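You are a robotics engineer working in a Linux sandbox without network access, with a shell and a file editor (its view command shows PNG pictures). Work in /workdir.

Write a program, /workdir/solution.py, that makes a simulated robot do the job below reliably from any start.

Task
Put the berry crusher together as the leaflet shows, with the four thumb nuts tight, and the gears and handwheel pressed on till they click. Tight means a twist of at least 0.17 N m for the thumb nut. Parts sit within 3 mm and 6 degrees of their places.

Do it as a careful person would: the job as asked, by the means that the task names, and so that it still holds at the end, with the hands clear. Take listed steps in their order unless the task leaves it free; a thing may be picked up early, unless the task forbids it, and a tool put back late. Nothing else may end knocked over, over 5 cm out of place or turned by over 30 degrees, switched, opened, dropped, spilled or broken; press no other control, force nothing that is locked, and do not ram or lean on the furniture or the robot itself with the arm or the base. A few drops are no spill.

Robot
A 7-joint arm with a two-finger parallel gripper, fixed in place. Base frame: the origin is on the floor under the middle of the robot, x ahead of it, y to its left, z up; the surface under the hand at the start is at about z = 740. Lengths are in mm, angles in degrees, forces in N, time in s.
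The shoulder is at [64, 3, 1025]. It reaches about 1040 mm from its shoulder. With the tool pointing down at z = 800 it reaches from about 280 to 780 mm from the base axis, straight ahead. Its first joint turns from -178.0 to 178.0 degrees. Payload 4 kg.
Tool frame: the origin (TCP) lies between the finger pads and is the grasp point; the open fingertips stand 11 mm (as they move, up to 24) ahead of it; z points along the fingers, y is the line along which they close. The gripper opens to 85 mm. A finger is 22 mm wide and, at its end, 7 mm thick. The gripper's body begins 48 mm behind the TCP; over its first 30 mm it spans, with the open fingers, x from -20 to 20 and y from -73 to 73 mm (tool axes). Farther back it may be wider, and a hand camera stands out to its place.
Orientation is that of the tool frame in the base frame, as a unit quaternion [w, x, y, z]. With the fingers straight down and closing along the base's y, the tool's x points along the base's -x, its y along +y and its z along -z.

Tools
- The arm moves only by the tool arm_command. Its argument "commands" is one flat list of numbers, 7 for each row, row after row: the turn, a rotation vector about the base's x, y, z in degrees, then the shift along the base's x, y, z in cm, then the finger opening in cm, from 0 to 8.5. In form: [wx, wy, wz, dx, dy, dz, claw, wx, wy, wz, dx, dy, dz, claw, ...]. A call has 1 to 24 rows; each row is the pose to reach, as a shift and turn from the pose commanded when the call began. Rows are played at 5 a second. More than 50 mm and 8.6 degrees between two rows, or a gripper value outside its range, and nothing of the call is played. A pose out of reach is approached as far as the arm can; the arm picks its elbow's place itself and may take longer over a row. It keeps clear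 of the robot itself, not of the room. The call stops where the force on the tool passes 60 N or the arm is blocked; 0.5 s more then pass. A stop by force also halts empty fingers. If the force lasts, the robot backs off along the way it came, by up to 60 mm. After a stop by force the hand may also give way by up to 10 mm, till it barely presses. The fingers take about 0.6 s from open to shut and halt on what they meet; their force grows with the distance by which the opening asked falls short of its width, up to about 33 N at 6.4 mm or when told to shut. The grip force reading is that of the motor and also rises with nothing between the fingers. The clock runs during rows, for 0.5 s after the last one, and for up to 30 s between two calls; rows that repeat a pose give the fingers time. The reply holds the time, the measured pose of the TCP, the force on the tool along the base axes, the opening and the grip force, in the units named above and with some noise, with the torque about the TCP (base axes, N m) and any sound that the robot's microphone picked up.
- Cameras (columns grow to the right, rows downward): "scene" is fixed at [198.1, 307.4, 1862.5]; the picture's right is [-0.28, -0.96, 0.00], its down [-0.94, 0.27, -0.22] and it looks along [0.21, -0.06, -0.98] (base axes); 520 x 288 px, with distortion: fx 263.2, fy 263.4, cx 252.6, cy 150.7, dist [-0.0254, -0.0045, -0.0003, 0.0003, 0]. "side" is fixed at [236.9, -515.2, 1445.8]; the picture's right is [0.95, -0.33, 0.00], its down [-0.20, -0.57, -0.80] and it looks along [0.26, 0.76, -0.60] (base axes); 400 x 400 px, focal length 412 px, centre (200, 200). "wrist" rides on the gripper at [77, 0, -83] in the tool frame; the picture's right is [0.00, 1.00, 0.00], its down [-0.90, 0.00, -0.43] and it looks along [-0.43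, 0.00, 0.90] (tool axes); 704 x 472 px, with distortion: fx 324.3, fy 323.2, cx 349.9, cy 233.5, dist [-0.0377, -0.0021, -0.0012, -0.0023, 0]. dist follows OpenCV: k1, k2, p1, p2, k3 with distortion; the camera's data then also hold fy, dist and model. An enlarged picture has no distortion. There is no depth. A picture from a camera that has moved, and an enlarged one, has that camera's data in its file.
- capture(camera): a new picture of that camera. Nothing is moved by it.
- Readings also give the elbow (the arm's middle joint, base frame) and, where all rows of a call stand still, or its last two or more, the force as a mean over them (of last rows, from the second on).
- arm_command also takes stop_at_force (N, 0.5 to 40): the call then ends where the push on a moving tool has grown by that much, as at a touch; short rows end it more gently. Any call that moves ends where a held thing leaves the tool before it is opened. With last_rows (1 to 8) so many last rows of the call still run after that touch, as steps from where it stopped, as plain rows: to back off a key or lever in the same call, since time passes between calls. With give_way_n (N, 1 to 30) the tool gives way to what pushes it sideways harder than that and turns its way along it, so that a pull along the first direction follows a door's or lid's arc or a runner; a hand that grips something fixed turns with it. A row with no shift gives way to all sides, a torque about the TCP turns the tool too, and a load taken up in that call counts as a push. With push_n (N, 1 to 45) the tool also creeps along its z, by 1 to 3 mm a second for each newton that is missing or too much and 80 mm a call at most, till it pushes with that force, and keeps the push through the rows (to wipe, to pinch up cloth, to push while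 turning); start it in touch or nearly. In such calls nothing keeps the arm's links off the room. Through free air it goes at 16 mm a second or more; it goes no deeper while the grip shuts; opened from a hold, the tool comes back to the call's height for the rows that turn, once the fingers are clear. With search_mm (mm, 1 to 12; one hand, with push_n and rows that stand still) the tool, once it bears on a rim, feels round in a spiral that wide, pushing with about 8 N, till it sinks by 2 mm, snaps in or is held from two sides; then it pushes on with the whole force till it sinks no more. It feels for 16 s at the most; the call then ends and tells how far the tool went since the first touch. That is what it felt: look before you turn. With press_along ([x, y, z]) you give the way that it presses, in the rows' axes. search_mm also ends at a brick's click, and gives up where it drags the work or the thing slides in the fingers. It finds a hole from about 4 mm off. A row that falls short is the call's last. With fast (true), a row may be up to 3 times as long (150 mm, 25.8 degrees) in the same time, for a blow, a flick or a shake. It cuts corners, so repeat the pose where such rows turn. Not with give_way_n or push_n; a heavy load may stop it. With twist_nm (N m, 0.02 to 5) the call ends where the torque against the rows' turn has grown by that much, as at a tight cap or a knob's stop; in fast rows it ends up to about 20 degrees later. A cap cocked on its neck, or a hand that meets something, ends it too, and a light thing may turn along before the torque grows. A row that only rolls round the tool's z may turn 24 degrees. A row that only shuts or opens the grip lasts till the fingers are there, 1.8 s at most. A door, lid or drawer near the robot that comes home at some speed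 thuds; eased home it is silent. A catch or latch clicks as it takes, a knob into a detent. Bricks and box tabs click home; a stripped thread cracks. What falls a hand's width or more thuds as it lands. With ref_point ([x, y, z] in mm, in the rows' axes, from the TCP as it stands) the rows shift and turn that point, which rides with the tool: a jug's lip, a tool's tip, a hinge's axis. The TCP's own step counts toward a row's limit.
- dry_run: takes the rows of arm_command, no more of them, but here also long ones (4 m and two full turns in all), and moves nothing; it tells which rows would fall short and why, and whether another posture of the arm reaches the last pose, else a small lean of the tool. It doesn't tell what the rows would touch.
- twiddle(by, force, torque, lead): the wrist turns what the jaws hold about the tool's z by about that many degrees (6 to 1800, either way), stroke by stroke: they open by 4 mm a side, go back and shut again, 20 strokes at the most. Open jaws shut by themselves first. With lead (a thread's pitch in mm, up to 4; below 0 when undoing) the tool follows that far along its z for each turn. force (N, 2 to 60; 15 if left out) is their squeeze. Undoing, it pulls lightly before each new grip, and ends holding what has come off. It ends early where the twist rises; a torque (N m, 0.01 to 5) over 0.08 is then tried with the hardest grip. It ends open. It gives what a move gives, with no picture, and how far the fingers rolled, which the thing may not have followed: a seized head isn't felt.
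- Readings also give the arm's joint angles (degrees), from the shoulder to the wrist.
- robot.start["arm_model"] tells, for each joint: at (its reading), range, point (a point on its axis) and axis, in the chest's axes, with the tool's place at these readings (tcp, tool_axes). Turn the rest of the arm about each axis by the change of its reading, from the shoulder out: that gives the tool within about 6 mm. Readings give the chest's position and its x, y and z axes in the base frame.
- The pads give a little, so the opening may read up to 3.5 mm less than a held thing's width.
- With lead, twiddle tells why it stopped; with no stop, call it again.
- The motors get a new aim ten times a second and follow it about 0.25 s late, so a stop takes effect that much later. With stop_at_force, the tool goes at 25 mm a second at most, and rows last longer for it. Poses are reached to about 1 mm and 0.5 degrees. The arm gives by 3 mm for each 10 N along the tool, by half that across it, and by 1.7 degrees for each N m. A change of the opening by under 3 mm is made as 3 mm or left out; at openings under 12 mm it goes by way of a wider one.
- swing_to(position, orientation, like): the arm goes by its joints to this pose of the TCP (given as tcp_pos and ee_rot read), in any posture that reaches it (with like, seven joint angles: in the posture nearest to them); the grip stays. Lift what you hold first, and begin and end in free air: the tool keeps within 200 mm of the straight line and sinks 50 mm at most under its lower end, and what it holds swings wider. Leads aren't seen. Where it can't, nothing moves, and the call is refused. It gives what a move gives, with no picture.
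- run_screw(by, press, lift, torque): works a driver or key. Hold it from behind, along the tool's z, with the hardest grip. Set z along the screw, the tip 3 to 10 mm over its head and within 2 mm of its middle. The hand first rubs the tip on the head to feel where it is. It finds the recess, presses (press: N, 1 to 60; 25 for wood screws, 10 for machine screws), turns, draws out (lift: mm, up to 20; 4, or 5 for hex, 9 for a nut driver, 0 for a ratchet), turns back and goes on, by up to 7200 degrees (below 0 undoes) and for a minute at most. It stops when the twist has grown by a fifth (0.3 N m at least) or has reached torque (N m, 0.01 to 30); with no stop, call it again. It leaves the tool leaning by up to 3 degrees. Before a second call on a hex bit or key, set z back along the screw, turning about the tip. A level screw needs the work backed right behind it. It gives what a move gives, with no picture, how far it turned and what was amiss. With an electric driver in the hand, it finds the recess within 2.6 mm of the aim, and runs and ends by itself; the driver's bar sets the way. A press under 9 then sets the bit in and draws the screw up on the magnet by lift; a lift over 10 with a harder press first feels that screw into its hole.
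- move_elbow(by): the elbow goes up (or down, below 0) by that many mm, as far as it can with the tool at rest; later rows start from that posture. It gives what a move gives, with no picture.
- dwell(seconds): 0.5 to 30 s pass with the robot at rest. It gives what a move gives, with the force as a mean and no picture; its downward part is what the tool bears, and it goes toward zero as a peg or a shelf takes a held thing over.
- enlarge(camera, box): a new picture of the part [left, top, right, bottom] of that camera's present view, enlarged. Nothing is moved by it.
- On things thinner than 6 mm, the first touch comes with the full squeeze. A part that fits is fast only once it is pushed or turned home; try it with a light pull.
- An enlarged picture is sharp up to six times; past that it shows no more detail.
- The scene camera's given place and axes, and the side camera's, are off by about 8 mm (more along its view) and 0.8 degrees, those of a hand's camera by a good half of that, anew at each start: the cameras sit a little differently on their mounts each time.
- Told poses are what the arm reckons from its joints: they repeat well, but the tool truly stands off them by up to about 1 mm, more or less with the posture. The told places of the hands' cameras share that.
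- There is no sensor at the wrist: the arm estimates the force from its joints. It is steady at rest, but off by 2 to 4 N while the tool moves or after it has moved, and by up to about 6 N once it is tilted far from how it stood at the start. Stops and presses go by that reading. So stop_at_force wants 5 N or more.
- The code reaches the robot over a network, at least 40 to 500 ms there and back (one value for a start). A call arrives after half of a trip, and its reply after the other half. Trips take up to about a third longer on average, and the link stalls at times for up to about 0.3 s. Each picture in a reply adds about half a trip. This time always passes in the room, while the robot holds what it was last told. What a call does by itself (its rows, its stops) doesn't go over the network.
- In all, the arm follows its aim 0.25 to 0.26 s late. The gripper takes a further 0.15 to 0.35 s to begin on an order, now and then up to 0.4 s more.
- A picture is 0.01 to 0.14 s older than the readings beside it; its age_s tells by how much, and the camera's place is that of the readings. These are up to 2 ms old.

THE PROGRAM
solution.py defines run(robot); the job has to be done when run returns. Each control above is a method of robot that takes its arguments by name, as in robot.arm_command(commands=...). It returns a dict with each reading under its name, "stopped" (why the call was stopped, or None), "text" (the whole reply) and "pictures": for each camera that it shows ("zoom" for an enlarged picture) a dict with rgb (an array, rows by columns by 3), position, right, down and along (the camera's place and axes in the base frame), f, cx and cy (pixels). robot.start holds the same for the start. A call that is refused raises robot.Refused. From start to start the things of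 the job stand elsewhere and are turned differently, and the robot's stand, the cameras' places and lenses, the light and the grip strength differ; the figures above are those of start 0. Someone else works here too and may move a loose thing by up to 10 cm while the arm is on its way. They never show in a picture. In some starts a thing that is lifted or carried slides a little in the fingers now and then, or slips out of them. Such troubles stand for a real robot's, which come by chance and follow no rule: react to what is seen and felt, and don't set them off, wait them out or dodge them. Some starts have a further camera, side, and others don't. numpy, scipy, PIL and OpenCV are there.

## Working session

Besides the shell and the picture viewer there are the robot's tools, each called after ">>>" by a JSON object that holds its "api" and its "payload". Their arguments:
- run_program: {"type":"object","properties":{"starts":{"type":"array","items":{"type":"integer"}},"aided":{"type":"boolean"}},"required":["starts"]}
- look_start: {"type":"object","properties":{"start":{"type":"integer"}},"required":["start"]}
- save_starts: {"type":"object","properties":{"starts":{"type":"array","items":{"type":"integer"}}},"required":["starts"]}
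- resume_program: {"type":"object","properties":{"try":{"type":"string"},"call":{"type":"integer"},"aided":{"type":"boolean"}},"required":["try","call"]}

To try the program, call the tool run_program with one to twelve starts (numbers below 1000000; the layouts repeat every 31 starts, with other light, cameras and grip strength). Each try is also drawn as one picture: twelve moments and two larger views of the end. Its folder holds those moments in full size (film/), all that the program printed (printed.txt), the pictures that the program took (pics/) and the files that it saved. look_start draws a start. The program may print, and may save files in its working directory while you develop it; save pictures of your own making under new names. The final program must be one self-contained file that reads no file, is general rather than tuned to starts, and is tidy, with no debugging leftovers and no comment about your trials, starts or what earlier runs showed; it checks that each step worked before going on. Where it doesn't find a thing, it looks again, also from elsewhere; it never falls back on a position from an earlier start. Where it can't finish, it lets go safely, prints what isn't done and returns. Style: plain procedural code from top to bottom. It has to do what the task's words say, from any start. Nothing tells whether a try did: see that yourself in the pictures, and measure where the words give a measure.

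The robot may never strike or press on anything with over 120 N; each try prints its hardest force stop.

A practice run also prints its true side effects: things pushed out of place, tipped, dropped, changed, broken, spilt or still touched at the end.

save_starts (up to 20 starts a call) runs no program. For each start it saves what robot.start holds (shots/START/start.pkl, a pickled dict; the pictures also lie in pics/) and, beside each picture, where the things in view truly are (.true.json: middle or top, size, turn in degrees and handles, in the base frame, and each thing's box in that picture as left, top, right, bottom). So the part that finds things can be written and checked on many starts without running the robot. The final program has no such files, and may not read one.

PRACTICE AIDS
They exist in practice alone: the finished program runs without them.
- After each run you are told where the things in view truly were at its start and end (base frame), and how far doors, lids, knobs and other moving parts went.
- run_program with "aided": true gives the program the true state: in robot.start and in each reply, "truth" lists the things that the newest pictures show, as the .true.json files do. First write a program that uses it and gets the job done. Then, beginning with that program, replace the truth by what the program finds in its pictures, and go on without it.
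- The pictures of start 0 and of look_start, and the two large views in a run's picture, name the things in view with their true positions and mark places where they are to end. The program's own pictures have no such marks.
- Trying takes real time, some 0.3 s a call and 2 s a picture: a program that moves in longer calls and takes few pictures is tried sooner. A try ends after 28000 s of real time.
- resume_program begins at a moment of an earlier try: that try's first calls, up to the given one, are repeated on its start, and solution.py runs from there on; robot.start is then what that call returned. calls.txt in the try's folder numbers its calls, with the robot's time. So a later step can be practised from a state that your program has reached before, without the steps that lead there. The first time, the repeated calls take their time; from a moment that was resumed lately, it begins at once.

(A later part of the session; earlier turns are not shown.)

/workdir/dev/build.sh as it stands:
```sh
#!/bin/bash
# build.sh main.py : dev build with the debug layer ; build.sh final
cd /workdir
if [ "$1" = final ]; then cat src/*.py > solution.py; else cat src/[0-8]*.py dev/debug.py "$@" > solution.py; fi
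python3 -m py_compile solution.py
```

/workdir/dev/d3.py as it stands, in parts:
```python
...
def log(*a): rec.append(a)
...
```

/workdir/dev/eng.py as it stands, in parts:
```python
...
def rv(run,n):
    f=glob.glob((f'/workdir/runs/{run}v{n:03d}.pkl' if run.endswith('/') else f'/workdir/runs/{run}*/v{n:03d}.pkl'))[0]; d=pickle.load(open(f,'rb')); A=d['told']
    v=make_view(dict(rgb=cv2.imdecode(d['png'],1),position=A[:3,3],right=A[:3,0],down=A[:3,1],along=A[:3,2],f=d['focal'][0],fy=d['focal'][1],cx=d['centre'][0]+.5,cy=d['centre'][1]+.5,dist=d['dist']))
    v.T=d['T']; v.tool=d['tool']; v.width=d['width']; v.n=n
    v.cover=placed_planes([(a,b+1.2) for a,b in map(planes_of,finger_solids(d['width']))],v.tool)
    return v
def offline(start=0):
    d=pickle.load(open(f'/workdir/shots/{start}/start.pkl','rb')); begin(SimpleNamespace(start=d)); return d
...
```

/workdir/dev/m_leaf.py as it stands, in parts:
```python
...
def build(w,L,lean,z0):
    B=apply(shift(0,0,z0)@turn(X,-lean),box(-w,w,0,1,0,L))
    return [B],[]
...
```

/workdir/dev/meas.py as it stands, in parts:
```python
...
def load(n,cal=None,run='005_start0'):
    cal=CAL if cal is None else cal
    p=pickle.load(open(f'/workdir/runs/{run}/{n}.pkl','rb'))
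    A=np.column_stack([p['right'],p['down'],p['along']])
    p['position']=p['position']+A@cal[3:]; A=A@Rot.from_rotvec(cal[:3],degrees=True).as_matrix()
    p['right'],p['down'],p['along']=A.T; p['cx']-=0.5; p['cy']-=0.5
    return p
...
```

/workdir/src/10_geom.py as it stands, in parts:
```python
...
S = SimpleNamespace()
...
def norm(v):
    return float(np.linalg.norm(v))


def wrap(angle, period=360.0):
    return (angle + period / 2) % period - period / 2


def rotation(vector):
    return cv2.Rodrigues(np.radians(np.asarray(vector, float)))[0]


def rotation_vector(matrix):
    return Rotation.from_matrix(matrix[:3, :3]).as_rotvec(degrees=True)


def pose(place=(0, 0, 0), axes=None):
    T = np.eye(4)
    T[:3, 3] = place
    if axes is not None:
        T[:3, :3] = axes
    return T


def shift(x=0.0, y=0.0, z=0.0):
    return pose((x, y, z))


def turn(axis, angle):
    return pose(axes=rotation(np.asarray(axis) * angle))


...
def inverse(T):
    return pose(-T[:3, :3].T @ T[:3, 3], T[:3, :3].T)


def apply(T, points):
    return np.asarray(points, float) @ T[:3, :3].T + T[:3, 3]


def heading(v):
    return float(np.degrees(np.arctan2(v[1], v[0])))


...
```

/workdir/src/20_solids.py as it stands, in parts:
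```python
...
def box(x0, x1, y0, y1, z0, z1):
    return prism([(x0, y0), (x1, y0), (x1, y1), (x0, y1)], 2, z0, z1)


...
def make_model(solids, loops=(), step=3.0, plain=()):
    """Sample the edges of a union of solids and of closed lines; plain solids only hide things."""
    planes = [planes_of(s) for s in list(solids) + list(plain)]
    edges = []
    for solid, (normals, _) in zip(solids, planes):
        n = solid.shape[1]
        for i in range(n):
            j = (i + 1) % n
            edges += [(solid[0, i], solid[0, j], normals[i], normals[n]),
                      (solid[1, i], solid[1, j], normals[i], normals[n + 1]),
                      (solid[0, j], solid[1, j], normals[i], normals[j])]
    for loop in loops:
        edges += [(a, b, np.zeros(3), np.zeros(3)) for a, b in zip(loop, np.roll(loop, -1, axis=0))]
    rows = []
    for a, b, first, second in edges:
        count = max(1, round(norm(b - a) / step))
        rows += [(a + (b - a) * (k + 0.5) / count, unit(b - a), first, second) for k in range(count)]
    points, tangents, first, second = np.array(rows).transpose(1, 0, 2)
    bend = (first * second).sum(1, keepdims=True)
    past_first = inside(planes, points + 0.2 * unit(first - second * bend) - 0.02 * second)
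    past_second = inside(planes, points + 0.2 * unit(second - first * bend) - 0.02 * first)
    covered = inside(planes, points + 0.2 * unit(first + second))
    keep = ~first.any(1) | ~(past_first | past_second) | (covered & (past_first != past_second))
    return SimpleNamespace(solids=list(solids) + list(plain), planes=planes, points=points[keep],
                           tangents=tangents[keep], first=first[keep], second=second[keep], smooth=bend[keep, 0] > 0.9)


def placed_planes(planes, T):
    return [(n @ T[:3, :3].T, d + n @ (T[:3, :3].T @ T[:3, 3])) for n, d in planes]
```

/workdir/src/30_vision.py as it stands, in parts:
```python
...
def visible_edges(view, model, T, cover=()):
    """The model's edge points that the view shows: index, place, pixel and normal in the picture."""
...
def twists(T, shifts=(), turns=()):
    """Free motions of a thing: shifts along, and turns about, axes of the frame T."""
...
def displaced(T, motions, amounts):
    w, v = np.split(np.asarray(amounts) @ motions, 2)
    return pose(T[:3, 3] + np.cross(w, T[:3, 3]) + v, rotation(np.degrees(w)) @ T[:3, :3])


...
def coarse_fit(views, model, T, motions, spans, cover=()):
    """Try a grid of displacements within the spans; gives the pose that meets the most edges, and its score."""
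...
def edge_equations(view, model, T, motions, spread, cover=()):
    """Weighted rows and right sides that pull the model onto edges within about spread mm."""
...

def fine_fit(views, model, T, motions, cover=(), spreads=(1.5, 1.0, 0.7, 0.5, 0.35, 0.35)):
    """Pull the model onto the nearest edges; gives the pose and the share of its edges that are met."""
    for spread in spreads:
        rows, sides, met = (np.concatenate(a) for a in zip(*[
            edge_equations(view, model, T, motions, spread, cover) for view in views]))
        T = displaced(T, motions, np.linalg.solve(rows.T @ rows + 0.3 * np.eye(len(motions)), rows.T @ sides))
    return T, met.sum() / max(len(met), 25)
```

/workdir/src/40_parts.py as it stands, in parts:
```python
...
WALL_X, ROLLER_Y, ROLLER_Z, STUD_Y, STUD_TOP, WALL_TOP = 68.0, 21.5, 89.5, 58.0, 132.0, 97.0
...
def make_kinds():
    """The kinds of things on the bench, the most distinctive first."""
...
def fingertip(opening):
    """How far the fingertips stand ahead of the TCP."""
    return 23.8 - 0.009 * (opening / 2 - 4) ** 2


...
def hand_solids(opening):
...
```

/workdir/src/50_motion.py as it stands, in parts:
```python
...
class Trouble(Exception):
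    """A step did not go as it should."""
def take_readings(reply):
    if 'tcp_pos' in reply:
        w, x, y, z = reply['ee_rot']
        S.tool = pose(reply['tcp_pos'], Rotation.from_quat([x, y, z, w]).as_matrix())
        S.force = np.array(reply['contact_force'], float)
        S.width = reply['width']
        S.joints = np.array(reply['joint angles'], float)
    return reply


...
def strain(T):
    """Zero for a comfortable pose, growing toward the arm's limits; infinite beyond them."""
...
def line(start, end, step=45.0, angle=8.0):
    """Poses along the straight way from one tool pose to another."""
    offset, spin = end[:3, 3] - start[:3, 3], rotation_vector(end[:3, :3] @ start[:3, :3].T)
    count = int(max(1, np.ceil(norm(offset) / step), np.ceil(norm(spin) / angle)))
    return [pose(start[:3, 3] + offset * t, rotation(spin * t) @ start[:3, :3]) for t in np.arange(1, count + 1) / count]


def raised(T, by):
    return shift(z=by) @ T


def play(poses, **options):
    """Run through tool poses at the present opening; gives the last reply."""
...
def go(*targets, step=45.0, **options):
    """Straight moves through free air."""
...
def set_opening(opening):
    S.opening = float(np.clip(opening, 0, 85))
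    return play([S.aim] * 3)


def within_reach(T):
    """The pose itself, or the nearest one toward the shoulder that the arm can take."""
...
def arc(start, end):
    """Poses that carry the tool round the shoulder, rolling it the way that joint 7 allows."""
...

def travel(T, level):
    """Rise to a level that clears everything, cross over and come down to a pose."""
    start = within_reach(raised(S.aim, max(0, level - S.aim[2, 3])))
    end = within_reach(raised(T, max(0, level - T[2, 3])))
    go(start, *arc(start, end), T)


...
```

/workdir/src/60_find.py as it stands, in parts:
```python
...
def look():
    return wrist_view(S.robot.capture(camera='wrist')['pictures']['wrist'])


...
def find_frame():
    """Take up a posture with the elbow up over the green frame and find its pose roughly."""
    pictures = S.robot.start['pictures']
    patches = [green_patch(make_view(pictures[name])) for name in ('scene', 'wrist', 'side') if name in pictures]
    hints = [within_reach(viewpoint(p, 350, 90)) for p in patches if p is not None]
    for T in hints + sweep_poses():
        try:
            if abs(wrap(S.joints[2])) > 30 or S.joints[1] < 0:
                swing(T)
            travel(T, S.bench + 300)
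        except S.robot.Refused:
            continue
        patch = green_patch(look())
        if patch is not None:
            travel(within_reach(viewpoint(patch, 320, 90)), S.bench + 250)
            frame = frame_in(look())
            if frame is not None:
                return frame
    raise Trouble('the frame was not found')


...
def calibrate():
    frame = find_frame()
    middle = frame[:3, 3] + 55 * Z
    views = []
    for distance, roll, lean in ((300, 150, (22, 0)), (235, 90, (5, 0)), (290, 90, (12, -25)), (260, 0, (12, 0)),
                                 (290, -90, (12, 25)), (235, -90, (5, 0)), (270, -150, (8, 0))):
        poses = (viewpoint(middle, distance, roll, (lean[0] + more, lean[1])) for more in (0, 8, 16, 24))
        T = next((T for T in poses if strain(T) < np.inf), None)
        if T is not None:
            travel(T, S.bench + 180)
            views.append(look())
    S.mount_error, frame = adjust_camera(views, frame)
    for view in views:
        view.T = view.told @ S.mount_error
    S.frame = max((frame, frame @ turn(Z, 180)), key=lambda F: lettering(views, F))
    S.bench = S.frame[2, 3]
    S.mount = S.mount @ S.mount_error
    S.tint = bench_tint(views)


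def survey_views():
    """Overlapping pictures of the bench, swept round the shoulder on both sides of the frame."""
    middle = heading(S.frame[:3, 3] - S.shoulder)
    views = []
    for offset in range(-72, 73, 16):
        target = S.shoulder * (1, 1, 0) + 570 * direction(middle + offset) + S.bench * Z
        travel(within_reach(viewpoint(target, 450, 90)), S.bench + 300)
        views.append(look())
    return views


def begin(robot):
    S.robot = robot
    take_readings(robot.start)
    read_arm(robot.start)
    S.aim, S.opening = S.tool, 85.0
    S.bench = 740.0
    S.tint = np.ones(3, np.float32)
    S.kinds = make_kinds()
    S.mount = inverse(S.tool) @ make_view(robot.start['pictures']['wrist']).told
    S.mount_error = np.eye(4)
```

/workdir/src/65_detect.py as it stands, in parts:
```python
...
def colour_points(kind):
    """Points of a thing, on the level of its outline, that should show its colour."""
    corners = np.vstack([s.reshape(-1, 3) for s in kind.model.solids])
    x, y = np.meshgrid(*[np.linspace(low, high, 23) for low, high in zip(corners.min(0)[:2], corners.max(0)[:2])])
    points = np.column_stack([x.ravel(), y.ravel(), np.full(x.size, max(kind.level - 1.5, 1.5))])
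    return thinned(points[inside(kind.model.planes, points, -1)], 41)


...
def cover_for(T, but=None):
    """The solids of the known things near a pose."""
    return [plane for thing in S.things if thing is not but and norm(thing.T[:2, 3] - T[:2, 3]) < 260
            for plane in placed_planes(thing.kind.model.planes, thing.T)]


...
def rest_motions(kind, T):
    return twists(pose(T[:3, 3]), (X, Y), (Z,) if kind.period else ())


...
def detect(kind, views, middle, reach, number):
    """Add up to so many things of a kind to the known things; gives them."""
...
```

```bash
cd /workdir
cat > src/70_plan.py <<'EOF'
# ---------------------------------------------------------------- choosing grasps

def grasp(point, bearing, tilt, floor, width, cant=0.0, past=None):
    """A tool pose in a part's own axes, with the pads on a point and their lowest corner on the level floor.

    The fingers close square to the bearing and tilt about that line; past sets how far that corner lies beyond the point.
    """
    sin, cos = np.sin(np.radians(tilt)), np.cos(np.radians(tilt))
    drop = point[2] - floor
    tip = np.array([0, 0, (drop - 11 * abs(sin)) / cos])
    if past is not None:
        tip = np.array([np.sign(tilt) * (past * cos + drop * abs(sin) - 11), 0, drop * cos - past * abs(sin)])
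    G = pose(point) @ turn(Z, bearing) @ turn(Y, tilt) @ turn(X, 180 + cant) @ pose(tip - fingertip(width) * Z)
    return SimpleNamespace(G=G, width=width, tilt=tilt, cost=abs(tilt) / 25)


def wall_grasps(half_x, half_y, top, taper):
    """Grasps on the four thin walls of an open box."""
    grasps = []
    for side, across, along in ((0, half_y, half_x), (180, half_y, half_x), (90, half_x, half_y), (270, half_x, half_y)):
        for offset in (0, -0.3, 0.3, -0.6, 0.6):
            point = apply(turn(Z, side), (offset * along, across, top))
            for flip in (0, 180):
                for tilt in (0, -8, 8, -16, 16, -25, 25, -35, 35, -45, 45):
                    grasps.append(grasp(point, side + flip, tilt, top - 18, 1.5, cant=taper if flip else -taper))
                    grasps[-1].cost += 5 * abs(offset)
    return grasps


def grasps_for(name):
    tilts = (0, -8, 8, -16, 16, -24, 24, -32, 32)
    if name == 'pan':
        return wall_grasps(52, 68.8, 40, 3.9)
    if name == 'hopper':
        return wall_grasps(72, 65, 88, 0)
    if name == 'bearing':
        return [grasp((0, 0, 15), b, t, 4, 20.8) for b in (90, 270) for t in tilts]
    if name == 'bar':
        return [grasp((0, 0, 10), b, t, 3, 19.6) for b in (90, 270) for t in tilts]
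    if name == 'guard':
        return [grasp((0, 0, 35), b, t, 29, 5.8) for b in (0, 180) for t in tilts]
    if name == 'nut':
        return [grasp((0, 0, 13), b, t, 4, 25.1) for b in range(0, 360, 15) for t in tilts[:7]]
    if 'roller' in name:
        return [grasp((6, 0, 0), b, t, -10, 39) for b in (0, 180) for t in tilts]
    floor, width = (7.5, 23.4) if name == 'wheel' else (12.8, 24)
    return [grasp((0, 0, 18), b, sign * t, floor, width, past=4.5)
            for b in range(0, 360, 15) for t in (15, 22, 30, 38) for sign in (-1, 1)]


def hand_model(opening):
    key = round(opening)
    if key not in S.hands:
        S.hands[key] = make_model(hand_solids(key), step=4)
    return S.hands[key]


def gap(model, points):
    """About the least distance from the points to a model, if under 30 mm; below zero inside it."""
    points = points[((points > model.low - 30) & (points < model.high + 30)).all(1)]
    return min([30.0] + [(points @ n.T - d).max(1).min() for n, d in model.planes if len(points)])


def clearance(model, T, but=None):
    """How far a model in this pose stays from the known things."""
    least = 30.0
    for thing in S.things:
        if thing is not but and thing is not S.held:
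            M, other = inverse(thing.T) @ T, thing.kind.model
            corners = apply(M, box(*np.column_stack([model.low, model.high]).ravel()).reshape(-1, 3))
            if (corners.min(0) < other.high + 30).all() and (corners.max(0) > other.low - 30).all():
                least = min(least, gap(other, apply(M, model.points)), gap(model, apply(inverse(M), other.points)))
    return least


def pose_cost(T, opening, but=None, margin=1.0):
    """The price of a tool pose: strain on the arm and nearness to things; infinite where it can't be taken."""
    cost = strain(T)
    if cost == np.inf:
        return cost
    hand = hand_model(opening)
    body = apply(T, hand.points[hand.points[:, 2] < -20])
    room = min(clearance(hand, T, but), body[:, 2].min() - S.bench - 8)
    return cost + 3 * max(0, 1 - room / 8) ** 2 if room > margin else np.inf


def pick_options(thing):
    """Ways to take a thing off the bench, each with its opening and its price."""
    options = []
    for g in grasps_for(thing.kind.name):
        T = thing.T @ g.G
        if strain(T) + strain(T @ shift(z=-60)) + strain(raised(T, 60)) == np.inf:
            continue
        extras = (20, 12, 7) if g.width < 10 else (16, 10, 6)
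        cost, opening = min((pose_cost(T, g.width + extra, thing) + 0.4 * k, g.width + extra) for k, extra in enumerate(extras))
        if cost < np.inf:
            options.append(SimpleNamespace(**{**vars(g), 'cost': g.cost + cost, 'opening': opening, 'thing': thing}))
    return sorted(options, key=lambda option: option.cost)


def best_plan(things, places_for):
    """The cheapest pair of a pick and a place to let go; places_for(option) lists part poses with their prices."""
    best, least = None, np.inf
    for option in sorted((o for thing in things for o in pick_options(thing)), key=lambda o: o.cost):
        if option.cost >= least:
            break
        for place, price in places_for(option):
            T = place @ option.G
            if option.cost + price + strain(T) < least:
                cost = option.cost + price + pose_cost(T, release_opening(option), option.thing)
                if cost < least and strain(raised(T, 50)) < np.inf:
                    best, least = (option, place), cost
    return best


def release_opening(option):
    return max(option.width + 5, 13)


def route(T, floor=0.0):
    """The lowest way to a pose, up, round and down, on which the hand and its load stay clear of things."""
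    bodies = [(hand_model(max(S.width, S.opening)), np.eye(4))] + ([(S.held.kind.model, S.held.grip)] if S.held else [])
    best, most = None, -np.inf
    for level in np.arange(max(S.bench + floor, min(S.aim[2, 3], T[2, 3])), S.bench + floor + 440, 40):
        start = within_reach(raised(S.aim, max(0, level - S.aim[2, 3])))
        end = within_reach(raised(T, max(0, level - T[2, 3])))
        poses = arc(start, end)
        room = min(min(clearance(model, P @ M), apply(P @ M, model.points)[:, 2].min() - S.bench)
                   for P in [start] + poses for model, M in bodies)
        if room > most:
            best, most = [start] + poses + [T], room
        if room > 18:
            break
    return best


def travel(T, floor=0.0):
    go(*route(T, floor))


EOF
python3 - <<'EOF'
p='/workdir/src/20_solids.py'; s=open(p).read()
s=s.replace('''    return SimpleNamespace(solids=list(solids) + list(plain), planes=planes, points=points[keep],
''','''    corners = np.vstack([s.reshape(-1, 3) for s in list(solids) + list(plain)])
    return SimpleNamespace(corners=corners, low=corners.min(0), high=corners.max(0), planes=planes, points=points[keep],
''')
open(p,'w').write(s)
p='/workdir/src/65_detect.py'; s=open(p).read()
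s=s.replace('''    corners = np.vstack([s.reshape(-1, 3) for s in kind.model.solids])
    x, y = np.meshgrid(*[np.linspace(low, high, 23) for low, high in zip(corners.min(0)[:2], corners.max(0)[:2])])
''','''    x, y = np.meshgrid(*np.linspace(kind.model.low[:2], kind.model.high[:2], 23).T)
''')
s=s.replace("np.vstack([s.reshape(-1, 3) for s in kind.model.solids])","kind.model.corners")
s=s.replace("if thing is not but and norm","if thing is not but and thing is not S.held and norm")
s+='''def survey():
    """Find the leaflet and all the parts."""
    S.things = [SimpleNamespace(kind=S.kinds['frame'], T=S.frame, seated=True)]
    views = survey_views()
    for kind in S.kinds.values():
        if kind.number:
            detect(kind, views, S.frame[:3, 3], 620, kind.number)
    guards = loose('guard')
    if len(guards) == 2:
        middle = (guards[0].T[:3, 3] + guards[1].T[:3, 3]) / 2
        S.things.append(SimpleNamespace(kind=S.kinds['rack'], T=pose((*middle[:2], S.bench), guards[0].T[:3, :3]), seated=False))


def loose(name):
    return [thing for thing in S.things if thing.kind.name == name and not thing.seated]


'''
open(p,'w').write(s)
p='/workdir/src/50_motion.py'; s=open(p).read()
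a=s.index("def travel(")
s=s[:a]+'''def steer(T, tolerance=0.2):
    """Bring the tool onto a nearby pose, aiming off as far as the arm's friction asks; gives that offset."""
    offset = np.eye(4)
    for _ in range(7):
        go(T @ offset)
        error = inverse(S.tool) @ T
        log('    steer', error[:3, 3], rotation_vector(error))
        if norm(error[:3, 3]) < tolerance and norm(rotation_vector(error)) < 0.3:
            break
        offset = pose((offset[:3, 3] + 0.8 * error[:3, 3]).clip(-2.5, 2.5),
                      rotation((rotation_vector(offset) + 0.8 * rotation_vector(error)).clip(-1.5, 1.5)))
    return inverse(T) @ S.aim


'''
open(p,'w').write(s)
p='/workdir/src/60_find.py'; s=open(p).read()
s=s.replace("travel(T, S.bench + 300)","travel(T, 300)").replace("90)), S.bench + 250)","90)), 250)").replace("travel(T, S.bench + 180)","travel(T, 180)").replace("90)), S.bench + 300)","90)), 300)")
s=s.replace("    S.kinds = make_kinds()\n","    S.kinds, S.hands, S.things, S.held = make_kinds(), {}, [], None\n")
open(p,'w').write(s)
p='/workdir/src/30_vision.py'; s=open(p).read()
a=s.index("def fine_fit")
s=s[:a]+'''def fine_fit(views, model, T, motions, cover=(), spreads=(1.5, 1.0, 0.7, 0.5, 0.35, 0.35), slack=20.0):
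    """Pull the model onto the nearest edges; gives the pose and the share of its edges that are met.

    The slack tells, for each motion, about how far the true pose may be from the given one.
    """
    gone, stiffness = np.zeros(len(motions)), np.ones(len(motions)) / np.square(slack)
    for spread in spreads:
        rows, sides, met = (np.concatenate(a) for a in zip(*[
            edge_equations(view, model, T, motions, spread, cover) for view in views]))
        trust = min(1, 60 / max(len(met), 1))
        step = np.linalg.solve(trust * rows.T @ rows + np.diag(stiffness + 0.05), trust * rows.T @ sides - stiffness * gone)
        T, gone = displaced(T, motions, step), gone + step
    return T, met.sum() / max(len(met), 25)


'''
open(p,'w').write(s)
EOF
cat > dev/p1.py <<'EOF'
exec(open('dev/eng.py').read())
def setup(k):
    offline(k); S.things=[SimpleNamespace(kind=S.kinds[n],T=T,seated=n=='frame') for n,T in pickle.load(open(f'/tmp/things{k}.pkl','rb'))]
    S.frame=S.things[0].T; S.bench=S.frame[2,3]
def spins(P,axis,angles): return [(S.frame@P@turn(axis,a),0) for a in angles]
G=lambda x,y: shift(x,y,ROLLER_Z)@turn(Y,90)
steps=[('pan',shift(0,0,5),Z,(0,180),0)]+[('bearing',shift(x,y,70),Z,(0,180),0) for x in(-68,68) for y in (-21.5,21.5)]+[
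 ('blue roller',shift(0,21.5,89.5),X,range(-50,51,10),0),('red roller',shift(0,-21.5,89.5),X,range(-60,61,5),0)]+[
 ('guard',shift(0,y,56),Z,(0,180),19) for y in (47.8,-47.8)]+[('bar',shift(x,0,97),Z,(0,180),8) for x in (-68,68)]+[
 ('nut',shift(x,y,119),Z,range(0,360,15),0) for x in(-68,68) for y in (-58,58)]+[
 ('blue gear',G(81,21.5),Z,range(0,360,15),0),('red gear',G(81,-21.5),Z,range(0,360,15),0),('wheel',G(102,-21.5),Z,range(0,360,15),0),('hopper',shift(0,0,113),Z,(0,180),0)]
if __name__=='__main__':
  for k in map(int,sys.argv[1:]):
    setup(k); out=[]; t0=time.time()
    for name,P,ax,angles,up in steps:
        L=loose(name)
        if not L: continue
        b=best_plan(L,lambda o:[(raised(T,up),c) for T,c in spins(P,ax,angles)] if name!='nut' or o.tilt==0 else [])
        if b:
            o,pl=b; th=o.thing; T=pl@o.G
            out.append(f"{name[:6]} t{o.tilt} c{o.cost:.1f}+{pose_cost(T,release_opening(o),th):.1f}"+(f" z{(inverse(S.frame)@T)[:3,2].round(1)}" if name in('wheel','red roller') or 'gear' in name else ''))
        else:
            th=L[0]; out.append(f"{name[:6]} NONE({len(pick_options(th))},{norm(th.T[:2,3]-S.shoulder[:2]):.0f})")
        th.T=S.frame@P; th.seated=True
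    print(k,round(time.time()-t0),' | '.join(out),flush=True)
EOF
export OMP_NUM_THREADS=1; (python3 dev/d3.py 0 2 4 6 >/dev/null; python3 dev/p1.py 0 1 2 3 4 5) & (python3 dev/d3.py 7 8 10 12 > /dev/null; python3 dev/p1.py 6 7 8 9 10 12); wait
```

```text
0 33 pan t0 c0.0+0.0 | bearin t0 c0.0+0.0 | bearin t0 c0.0+0.0 | bearin t0 c0.0+0.0 | bearin t-16 c0.7+0.2 | blue r t0 c0.0+0.0 | red ro t24 c1.0+0.0 z[-0.4  0.8 -0.5] | guard NONE(18,391) | guard NONE(18,437) | bar t0 c0.0+1.7 | bar t16 c0.7+1.5 | nut t0 c0.0+0.4 | nut t0 c0.0+0.4 | nut t0 c0.0+0.4 | nut t0 c0.0+0.4 | blue g t-22 c0.9+0.3 z[-0.9  0.3 -0.2] | red ge t-30 c1.2+0.0 z[-0.9  0.5 -0.1] | wheel t-30 c1.2+0.1 z[-0.9  0.4 -0.4] | hopper t0 c0.0+0.0
6 40 pan t0 c0.0+0.0 | bearin t0 c0.0+0.0 | bearin t0 c0.2+0.0 | bearin t24 c1.6+0.2 | bearin NONE(0,652) | blue r t0 c0.0+0.0 | red ro t0 c0.0+0.1 z[ 0.   0.8 -0.6] | guard NONE(12,678) | guard NONE(14,639) | bar t0 c0.0+1.7 | bar t0 c0.1+1.7 | nut t0 c0.0+0.4 | nut t0 c0.0+0.4 | nut t0 c0.0+0.4 | nut NONE(37,433) | blue g t-15 c0.6+0.0 z[-1.   0.2 -0.1] | red ge t15 c0.6+0.1 z[-1.   0.3  0. ] | wheel t-15 c0.6+0.0 z[-1.  -0.1 -0.2] | hopper t-45 c2.8+0.0
1 26 pan t0 c0.0+0.0 | bearin t0 c0.0+0.0 | bearin t0 c0.0+0.0 | bearin t0 c0.0+0.0 | bearin NONE(0,559) | blue r t0 c0.4+0.0 | red ro t24 c1.0+0.0 z[-0.4  0.8 -0.5] | guard NONE(18,471) | guard NONE(18,435) | bar t0 c0.0+1.7 | bar t24 c1.7+1.4 | nut t0 c0.0+0.4 | nut t0 c0.0+0.4 | nut t0 c0.0+0.4 | nut NONE(15,803) | blue g t-22 c0.9+0.3 z[-0.9  0.3 -0.2] | red ge t-30 c1.2+0.0 z[-0.9  0.5 -0.1] | wheel t-30 c1.2+0.1 z[-0.9  0.4 -0.4] | hopper t0 c0.0+0.0
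7 33 pan t0 c0.9+0.0 | bearin t0 c0.0+0.0 | bearin t0 c0.0+0.0 | bearin t8 c0.5+0.1 | bearin t16 c0.6+0.6 | blue r t0 c0.2+0.0 | red ro t-8 c0.3+0.0 z[ 0.1  0.9 -0.5] | guard NONE(12,628) | guard NONE(12,614) | bar t0 c0.0+1.7 | bar t-16 c1.7+1.5 | nut t0 c0.0+0.4 | nut t0 c0.0+0.4 | nut t0 c0.0+0.4 | nut t0 c0.0+0.4 | blue g t15 c0.6+0.0 z[-1.  -0.1 -0.3] | red ge t-15 c0.6+0.1 z[-1.   0.3 -0. ] | wheel t-15 c0.6+0.0 z[-1.  -0.1 -0.2] | hopper t-16 c0.9+0.0
2 40 pan t0 c0.0+0.0 | bearin t0 c0.0+0.0 | bearin t0 c0.0+0.0 | bearin t0 c0.0+0.0 | bearin t-24 c2.4+0.2 | blue r t0 c0.0+0.0 | red ro t-16 c0.6+0.0 z[-0.3  0.8 -0.5] | guard NONE(18,426) | guard NONE(18,471) | bar t0 c0.0+1.7 | bar t0 c0.0+1.7 | nut t0 c0.0+0.4 | nut t0 c0.0+0.4 | nut t0 c1.5+0.4 | nut NONE(22,608) | blue g t-38 c1.5+0.0 z[-0.8  0.6 -0. ] | red ge t-30 c1.2+0.0 z[-0.9  0.4 -0.3] | wheel t-30 c1.2+0.1 z[-0.9  0.4 -0.4] | hopper t0 c0.0+0.0
8 38 pan t0 c0.0+0.0 | bearin t0 c0.0+0.0 | bearin t0 c0.0+0.0 | bearin t0 c0.0+0.0 | bearin t0 c0.3+0.0 | blue r t0 c0.0+0.0 | red ro t24 c1.0+0.0 z[-0.4  0.8 -0.5] | guard NONE(18,490) | guard NONE(18,445) | bar t0 c0.0+1.7 | bar NONE(0,416) | nut t0 c0.0+0.4 | nut t0 c0.0+0.4 | nut t0 c0.0+0.4 | nut t0 c0.0+0.4 | blue g t-22 c0.9+0.3 z[-0.9  0.3 -0.2] | red ge t-30 c1.2+0.0 z[-0.9  0.5 -0.1] | wheel t-30 c1.2+0.1 z[-0.9  0.4 -0.4] | hopper t0 c0.0+0.0
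3 37 pan t0 c1.1+0.0 | bearin t0 c0.0+0.0 | bearin t0 c0.0+0.0 | bearin t0 c0.0+0.0 | bearin t8 c1.8+0.1 | blue r t0 c0.0+0.0 | red ro t24 c1.0+0.3 z[-0.4  0.8 -0.5] | guard NONE(18,454) | guard NONE(18,482) | bar t0 c0.0+1.7 | bar t-16 c0.6+1.5 | nut t0 c0.0+0.4 | nut t0 c0.0+0.4 | nut t0 c0.0+0.4 | nut t0 c0.0+0.4 | blue g t-22 c0.9+0.0 z[-0.9  0.3 -0.2] | red ge t-22 c0.9+0.0 z[-0.9  0.4 -0.1] | wheel t-22 c0.9+0.1 z[-0.9  0.3 -0.3] | hopper t0 c0.0+0.0
9 38 pan t0 c0.0+0.0 | bearin t0 c0.0+0.0 | bearin t0 c0.0+0.0 | bearin t0 c0.0+0.0 | bearin t0 c0.0+0.0 | blue r t0 c0.0+0.0 | red ro t24 c1.0+0.0 z[-0.4  0.8 -0.5] | guard NONE(16,543) | guard NONE(16,525) | bar t0 c0.0+1.7 | bar t0 c0.0+1.7 | nut t0 c0.0+0.4 | nut t0 c0.0+0.4 | nut t0 c0.0+0.4 | nut t0 c0.0+0.4 | blue g t-22 c0.9+0.3 z[-0.9  0.3 -0.2] | red ge t-30 c1.2+0.0 z[-0.9  0.5 -0.1] | wheel t-30 c1.2+0.1 z[-0.9  0.4 -0.4] | hopper t0 c0.0+0.0
4 42 pan t0 c0.0+0.0 | bearin t0 c0.0+0.0 | bearin t0 c0.0+0.0 | bearin t8 c0.5+0.1 | bearin t0 c0.6+0.0 | blue r t0 c0.0+0.0 | red ro t-16 c0.6+0.0 z[-0.3  0.8 -0.5] | guard NONE(18,413) | guard NONE(18,454) | bar t0 c0.0+1.7 | bar t-16 c0.9+1.5 | nut t0 c0.0+0.4 | nut t0 c0.0+0.4 | nut t0 c0.0+0.4 | nut NONE(26,507) | blue g t38 c1.5+0.0 z[-0.8  0.6 -0. ] | red ge t-30 c1.2+0.0 z[-0.9  0.4 -0.3] | wheel t-30 c1.2+0.1 z[-0.9  0.4 -0.4] | hopper t0 c0.0+0.0
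10 37 pan t0 c0.0+0.0 | bearin t0 c0.0+0.0 | bearin t0 c0.0+0.0 | bearin t0 c0.0+0.0 | bearin t0 c0.0+0.0 | blue r t0 c0.0+0.0 | red ro t32 c1.3+0.2 z[ 0.5  0.7 -0.4] | guard NONE(14,630) | guard NONE(12,660) | bar t-16 c0.7+1.5 | bar t0 c0.0+1.7 | nut t0 c0.0+0.4 | nut t0 c0.0+0.4 | nut t0 c0.0+0.4 | nut t0 c0.3+0.4 | blue g t15 c0.6+0.2 z[-1.   0.2 -0.1] | red ge t-22 c0.9+0.0 z[-0.9  0.4 -0. ] | wheel t-15 c0.6+0.1 z[-1.   0.2 -0.2] | hopper t-16 c0.6+0.0
5 47 pan t0 c0.0+0.0 | bearin t0 c0.0+0.0 | bearin t0 c0.0+0.0 | bearin t0 c0.0+0.0 | bearin t0 c0.0+0.0 | blue r t0 c0.1+0.0 | red ro t24 c1.0+0.3 z[-0.4  0.8 -0.5] | guard NONE(18,483) | guard NONE(18,441) | bar t0 c0.0+1.7 | bar NONE(0,415) | nut t0 c0.0+0.4 | nut t0 c0.0+0.4 | nut t0 c0.0+0.4 | nut NONE(26,562) | blue g t22 c0.9+0.0 z[-0.9  0.4 -0.1] | red ge t-22 c0.9+0.0 z[-0.9  0.4 -0.1] | wheel t-22 c0.9+0.1 z[-0.9  0.3 -0.3] | hopper t0 c0.0+0.0
12 39 pan t0 c0.0+0.0 | bearin t0 c0.0+0.0 | bearin t0 c0.0+0.0 | bearin t0 c0.0+0.0 | bearin NONE(0,764) | blue r t0 c0.0+0.0 | red ro t24 c1.0+0.3 z[-0.4  0.8 -0.5] | guard NONE(18,504) | guard NONE(18,542) | bar t0 c0.0+1.7 | bar t-8 c0.3+1.8 | nut t0 c0.0+0.4 | nut t0 c0.0+0.4 | nut t0 c0.0+0.4 | nut t0 c0.0+0.4 | blue g t-22 c0.9+0.0 z[-0.9  0.3 -0.2] | red ge t-22 c0.9+0.0 z[-0.9  0.4 -0.1] | wheel t-22 c0.9+0.1 z[-0.9  0.3 -0.3] | hopper t0 c0.0+0.0
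```

```bash
cd /workdir; cat > src/75_handle.py <<'EOF'
# ---------------------------------------------------------------- taking and placing

def refit(thing, views, span):
    """Fit a thing at rest to new views, within span mm of where it was; tells whether it is there."""
    kind, cover = thing.kind, cover_for(thing.T, thing)
    motions = rest_motions(kind, thing.T)
    spin = min(kind.period / 2, 80 * span / abs(kind.model.points[:, :2]).max(), 2 * span)
    T = coarse_fit(views, kind.model, thing.T, motions, (span, span, spin)[:len(motions)], cover)[0]
    motions = np.vstack([twists(T, (Z,)), rest_motions(kind, T)])
    T, met = fine_fit(views, kind.model, T, motions, cover, slack=(0.5, 9, 9, 9)[:len(motions)])
    log('  refit', kind.name, T[:3, 3] - thing.T[:3, 3], wrap(heading(T[:3, 0]) - heading(thing.T[:3, 0])), 'z', T[2, 3] - S.bench - kind.rest, 'met', met)
    show(views[-1], [(kind.model, T)], cover)
    if met > 0.4:
        thing.T = T
    return met > 0.4


def watch_grip(view, slack=0.25):
    """Measure how the held part lies in the fingers; gives how far it has slid."""
    thing = S.held
    model, before = thing.kind.model, view.tool @ thing.grip
    pads = view.tool @ shift(z=fingertip(S.width) - 8)
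    cover = cover_for(before)
    motions = twists(pads, (X, Y, Z), (X, Y, Z))
    T, met = fine_fit([view], model, before, motions, cover, slack=slack * np.array([1, 1, 1, 2, 3, 2]))
    slid = coarse_fit([view], model, before, motions[[0, 2, 4]], (7, 7, 10), cover)[0]
    slid = coarse_fit([view], model, slid, motions[[0, 2, 4]], (1.5, 2, 2), cover)[0]
    slid, met_slid = fine_fit([view], model, slid, motions, cover, slack=(3, 0.3, 3, 0.5, 4, 0.5))
    for P, m in ((T, met), (slid, met_slid)):
        D = inverse(pads) @ P @ inverse(before) @ pads
        log('  grip', D[:3, 3], rotation_vector(D), m)
    if met_slid > met + 0.08:
        T, met = slid, met_slid
    show(view, [(model, T)], cover)
    thing.T, thing.grip = T, inverse(view.tool) @ T
    return np.linalg.norm(apply(T, model.corners) - apply(before, model.corners), axis=1).max()


def frame_seen(views):
    """The frame's pose as these views show it, free of what the arm's posture adds."""
    cover = [p for thing in S.things[1:] if thing.seated for p in placed_planes(thing.kind.model.planes, thing.T)]
    for view in views:
        view.cover = view.cover + placed_planes(S.held.kind.model.planes, view.tool @ S.held.grip) if S.held else view.cover
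    motions = twists(raised(S.frame, 90), (X, Y, Z), (Z,))
    F, met = fine_fit(views, S.kinds['frame'].model, S.frame, motions, cover, slack=(1, 1, 1, 0.2))
    log('  frame', (inverse(S.frame) @ F)[:3, 3], heading(F[:3, 0]) - heading(S.frame[:3, 0]), met)
    show(views[-1], [(S.kinds['frame'].model, F)], cover)
    return F if met > 0.3 else S.frame


def take(option):
    """Go to a loose thing, look at it on the way down, grip it and lift it."""
    thing, planned = option.thing, option.thing.T

    def target():
        return (thing.T if thing.kind.period > 90 else pose(thing.T[:3, 3], planned[:3, :3])) @ option.G

    set_opening(option.opening)
    travel(target() @ shift(z=-70))
    views = [look()]
    if not refit(thing, views, 8):
        raise Trouble(f'the {thing.kind.name} is not where it was')
    go(target() @ shift(z=-25))
    go(target(), step=8, stop_at_force=8)
    views.append(look())
    if not refit(thing, views, 2):
        raise Trouble(f'the {thing.kind.name} is not where it was')
    error = inverse(S.tool) @ target()
    log('  at grasp', error[:3, 3], rotation_vector(error), S.force)
    reply = set_opening(0)
    log('  closed', S.width, reply['grasp_force'], S.force)
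    thing.grip = inverse(S.tool) @ thing.T
    S.held = thing
    watch_grip(look(), 0.6)
    go(raised(S.aim, 40), step=15)
    log('  lifted', S.width, S.force, S.moment)
    watch_grip(look())


def bring(place, way, back):
    """Carry the held part to a little way before a place, given in the frame's axes; gives the tool's pose there."""
    def target(F):
        return F @ place @ inverse(S.held.grip)

    before = pose(-S.frame[:3, :3] @ way * back)
    travel(pose(-S.frame[:3, :3] @ way * 20) @ before @ target(S.frame))
    views = [look()]
    watch_grip(views[-1])
    go(before @ target(frame_seen(views)))
    views.append(look())
    watch_grip(views[-1])
    T = target(frame_seen(views))
    return T, steer(before @ T)


def lower(T, offset, force=8):
    reply = play(line(S.aim, T @ offset, step=4) + [T @ offset], stop_at_force=force)
    error = inverse(S.frame[:3, :3].T @ np.eye(3) if False else S.frame)[:3, :3] @ (S.tool[:3, 3] - T[:3, 3])
    log('  lowered', error, S.force, reply['stopped'])
    return error


def let_go(opening):
    thing = S.held
    thing.T = S.tool @ thing.grip
    set_opening(opening)
    S.held = None
    go(S.aim @ shift(z=-45), step=15)


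EOF
python3 - <<'EOF'
p='/workdir/src/50_motion.py'; s=open(p).read()
s=s.replace("        S.force = np.array(reply['contact_force'], float)\n","        S.force, S.moment = np.array(reply['contact_force'], float), np.array(reply['moment'], float)\n")
open(p,'w').write(s)
EOF
cat > dev/debug.py <<'EOF'

# ---- debugging layer (practice only)
import pickle, base64, time as _time
_LOG = open('log.txt', 'w')
def log(*a):
    print(*[np.round(x, 2).tolist() if isinstance(x, np.ndarray) else round(float(x), 2) if isinstance(x, (float, np.floating)) else x for x in a], file=_LOG, flush=True)
_N = [0, 0, 0]
def keep_view(v):
    _N[0] += 1; v.n = _N[0]
    d = {k: getattr(v, k) for k in ('told', 'T', 'focal', 'centre', 'dist', 'tool')}
    d['width'] = S.width; d['png'] = cv2.imencode('.png', v.rgb)[1]
    d['things'] = [(t.kind.name, t.T, t.seated, t.grip if t is S.held else None) for t in S.things]; d['tint'] = S.tint
    pickle.dump(d, open(f'v{v.n:03d}.pkl', 'wb'))
    return v
_wrist_view = wrist_view
def wrist_view(p):
    v = keep_view(_wrist_view(p)); log('   view', v.n, 'call', _N[1]); return v
def show(view, items, cover=()):
    im = getattr(view, 'drawn', None)
    if im is None:
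        im = cv2.resize((255 * (view.rgb[:, :, ::-1] / 255.) ** 0.75).astype(np.uint8), None, fx=2, fy=2, interpolation=cv2.INTER_CUBIC)
    for m, T in items:
        e = visible_edges(view, m, T, cover)
        for p, a in zip((e.pixels + 0.5) * 2 - 0.5, e.along):
            cv2.line(im, tuple(np.rint((p - a * 1.5) * 16).astype(int).tolist()), tuple(np.rint((p + a * 1.5) * 16).astype(int).tolist()), (255, 0, 255), 1, cv2.LINE_AA, 4)
    view.drawn = im
    cv2.imwrite(f's{view.n:03d}.jpg', im, [cv2.IMWRITE_JPEG_QUALITY, 88])
class _Robot:
    def __init__(self, r): self.r, self.start, self.Refused = r, r.start, r.Refused
    def __getattr__(self, name):
        def call(**k):
            _N[1] += 1
            out = getattr(self.r, name)(**k)
            _N[2] = out.get('time', _N[2])
            extra = [l for l in out['text'].split('\n') if l and not l.startswith(_PLAIN)]
            if name not in ('capture', 'enlarge') and (extra or out.get('stopped')): log('   >>', _N[1], name, ' / '.join(extra)[:420])
            return out
        return call
_PLAIN = ('time:', 'tcp_pos', 'ee_rot', 'contact_force', 'moment', 'width', 'grasp_force', 'joint angles', 'elbow', 'chest', 'mean force')
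_begin = begin
def begin(robot): _begin(_Robot(robot))
def checkpoint(label):
    d = {k: v for k, v in vars(S).items() if k not in ('robot', 'kinds', 'hands', 'things', 'held')}
    d['things'] = [{**vars(t), 'kind': t.kind.name, 'is_held': t is S.held} for t in S.things]; d['N'] = list(_N)
    pickle.dump(d, open(f'ck_{label}.pkl', 'wb')); log('== checkpoint', label, 'call', _N[1], 't', _N[2], 'j', S.joints.round())
def restore(robot):
    d = pickle.loads(base64.b64decode(_STATE)); _N[:] = d.pop('N')
    vars(S).update(d); S.robot = _Robot(robot); S.kinds = make_kinds(); S.hands = {}
    S.things = [SimpleNamespace(**{**t, 'kind': S.kinds[t['kind']]}) for t in d['things']]
    S.held = next((t for t in S.things if t.is_held), None)
EOF
cat > dev/resume.sh <<'EOF'
#!/bin/bash
# resume.sh run label main.py
cd /workdir
python3 - "$@" <<'PY'
import sys,pickle,base64,glob
f=glob.glob(f'runs/{sys.argv[1]}*/ck_{sys.argv[2]}.pkl')[0]; b=open(f,'rb').read()
open('/tmp/state.py','w').write(f"_STATE={base64.b64encode(b)!r}\n"); print('try',f.split('/')[1],'call',pickle.loads(b)['N'][1])
PY
dev/build.sh /tmp/state.py $3
EOF
chmod +x dev/resume.sh
cat >> dev/eng.py <<'EOF'
def show(*a): pass
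def world(run,n):
    f=glob.glob(f'/workdir/runs/{run}*/v{n:03d}.pkl')[0]; d=pickle.load(open(f,'rb'))
    S.things=[SimpleNamespace(kind=S.kinds[a],T=T,seated=s,grip=g) for a,T,s,g in d['things']]; S.tint=d['tint']; S.width=d['width']; S.tool=d['tool']
    S.held=next((t for t in S.things if t.grip is not None),None); S.frame=S.things[0].T; S.bench=S.frame[2,3]
    return rv(run,n)
EOF
cat > dev/t1.py <<'EOF'
def simple(name,P,back,angles=(0,180),axis=Z):
    option,place=best_plan(loose(name),lambda o:[(S.frame@P@turn(axis,a),0) for a in angles])
    log('PLAN',name,option.tilt,option.opening,option.cost)
    take(option)
    T,offset=bring(inverse(S.frame)@place,-Z,back)
    lower(T,offset)
    th=S.held
    let_go(release_opening(option)+4)
    th.seated=True
    refit(th,[look()],3)
    log('  seated at',(inverse(S.frame)@th.T)[:3,3])
def run(robot):
    begin(robot)
    calibrate(); survey(); checkpoint('survey')
    r=take_readings(S.robot.move_elbow(by=300)); log(S.joints)
    simple('pan',shift(0,0,5),100); checkpoint('pan')
    simple('bearing',shift(68,21.5,70),30); checkpoint('b1')
    simple('bearing',shift(-68,-21.5,70),30); checkpoint('b2')
EOF
dev/build.sh dev/t1.py
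```

```text
(no output)
```

>>> {"api": "run_program", "payload": {"starts": [0]}}

```text
start 0: the program ran to its end; ended at 204 s after 123 calls; force stops 0; side effects: none; picture: runs/008_start0/film.png
truly, at the start (base frame, mm): juice pan middle [533.0, 604.0, 760.0], turned -42.0 degrees; bronze bearing middle [369.0, 552.0, 753.0], turned 73.0 degrees; bronze bearing middle [358.0, 471.0, 753.0], turned -113.0 degrees; bronze bearing middle [302.0, 331.0, 753.0], turned 164.0 degrees; bronze bearing middle [246.0, 504.0, 753.0], turned 152.0 degrees; splash guard middle [114.0, 387.0, 764.0], turned -16.0 degrees; clamp bar middle [410.0, 116.0, 751.0], turned 47.0 degrees; splash guard middle [127.0, 431.0, 764.0], turned -16.0 degrees; clamp bar middle [438.0, 180.0, 751.0], turned -125.0 degrees; red roller middle [580.0, 13.0, 759.0], turned 34.0 degrees; blue roller middle [614.0, 126.0, 759.0], turned 40.0 degrees; hopper middle [335.0, 693.0, 784.0], turned -117.0 degrees; thumb nut middle [467.0, 21.0, 750.0], turned 47.0 degrees; thumb nut middle [288.0, 214.0, 750.0], turned 48.0 degrees; thumb nut middle [694.0, -99.0, 750.0], turned -7.0 degrees; thumb nut middle [558.0, -82.0, 750.0], turned -92.0 degrees
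truly, at the end (base frame, mm): juice pan middle [555.0, 675.0, 760.0], turned -40.0 degrees; bronze bearing middle [369.0, 552.0, 753.0], turned 73.0 degrees; bronze bearing middle [551.0, 286.0, 823.0], turned 135.0 degrees; bronze bearing middle [302.0, 331.0, 753.0], turned 164.0 degrees; bronze bearing middle [424.0, 352.0, 823.0], turned 135.0 degrees; splash guard middle [114.0, 387.0, 764.0], turned -16.0 degrees; clamp bar middle [410.0, 116.0, 751.0], turned 47.0 degrees; splash guard middle [127.0, 431.0, 764.0], turned -16.0 degrees; clamp bar middle [438.0, 180.0, 751.0], turned -125.0 degrees; red roller middle [580.0, 13.0, 759.0], turned 34.0 degrees; blue roller middle [614.0, 126.0, 759.0], turned 40.0 degrees; hopper middle [335.0, 693.0, 784.0], turned -117.0 degrees; thumb nut middle [467.0, 21.0, 750.0], turned 47.0 degrees; thumb nut middle [288.0, 214.0, 750.0], turned 48.0 degrees; thumb nut middle [694.0, -99.0, 750.0], turned -7.0 degrees; thumb nut middle [558.0, -82.0, 750.0], turned -92.0 degrees
```

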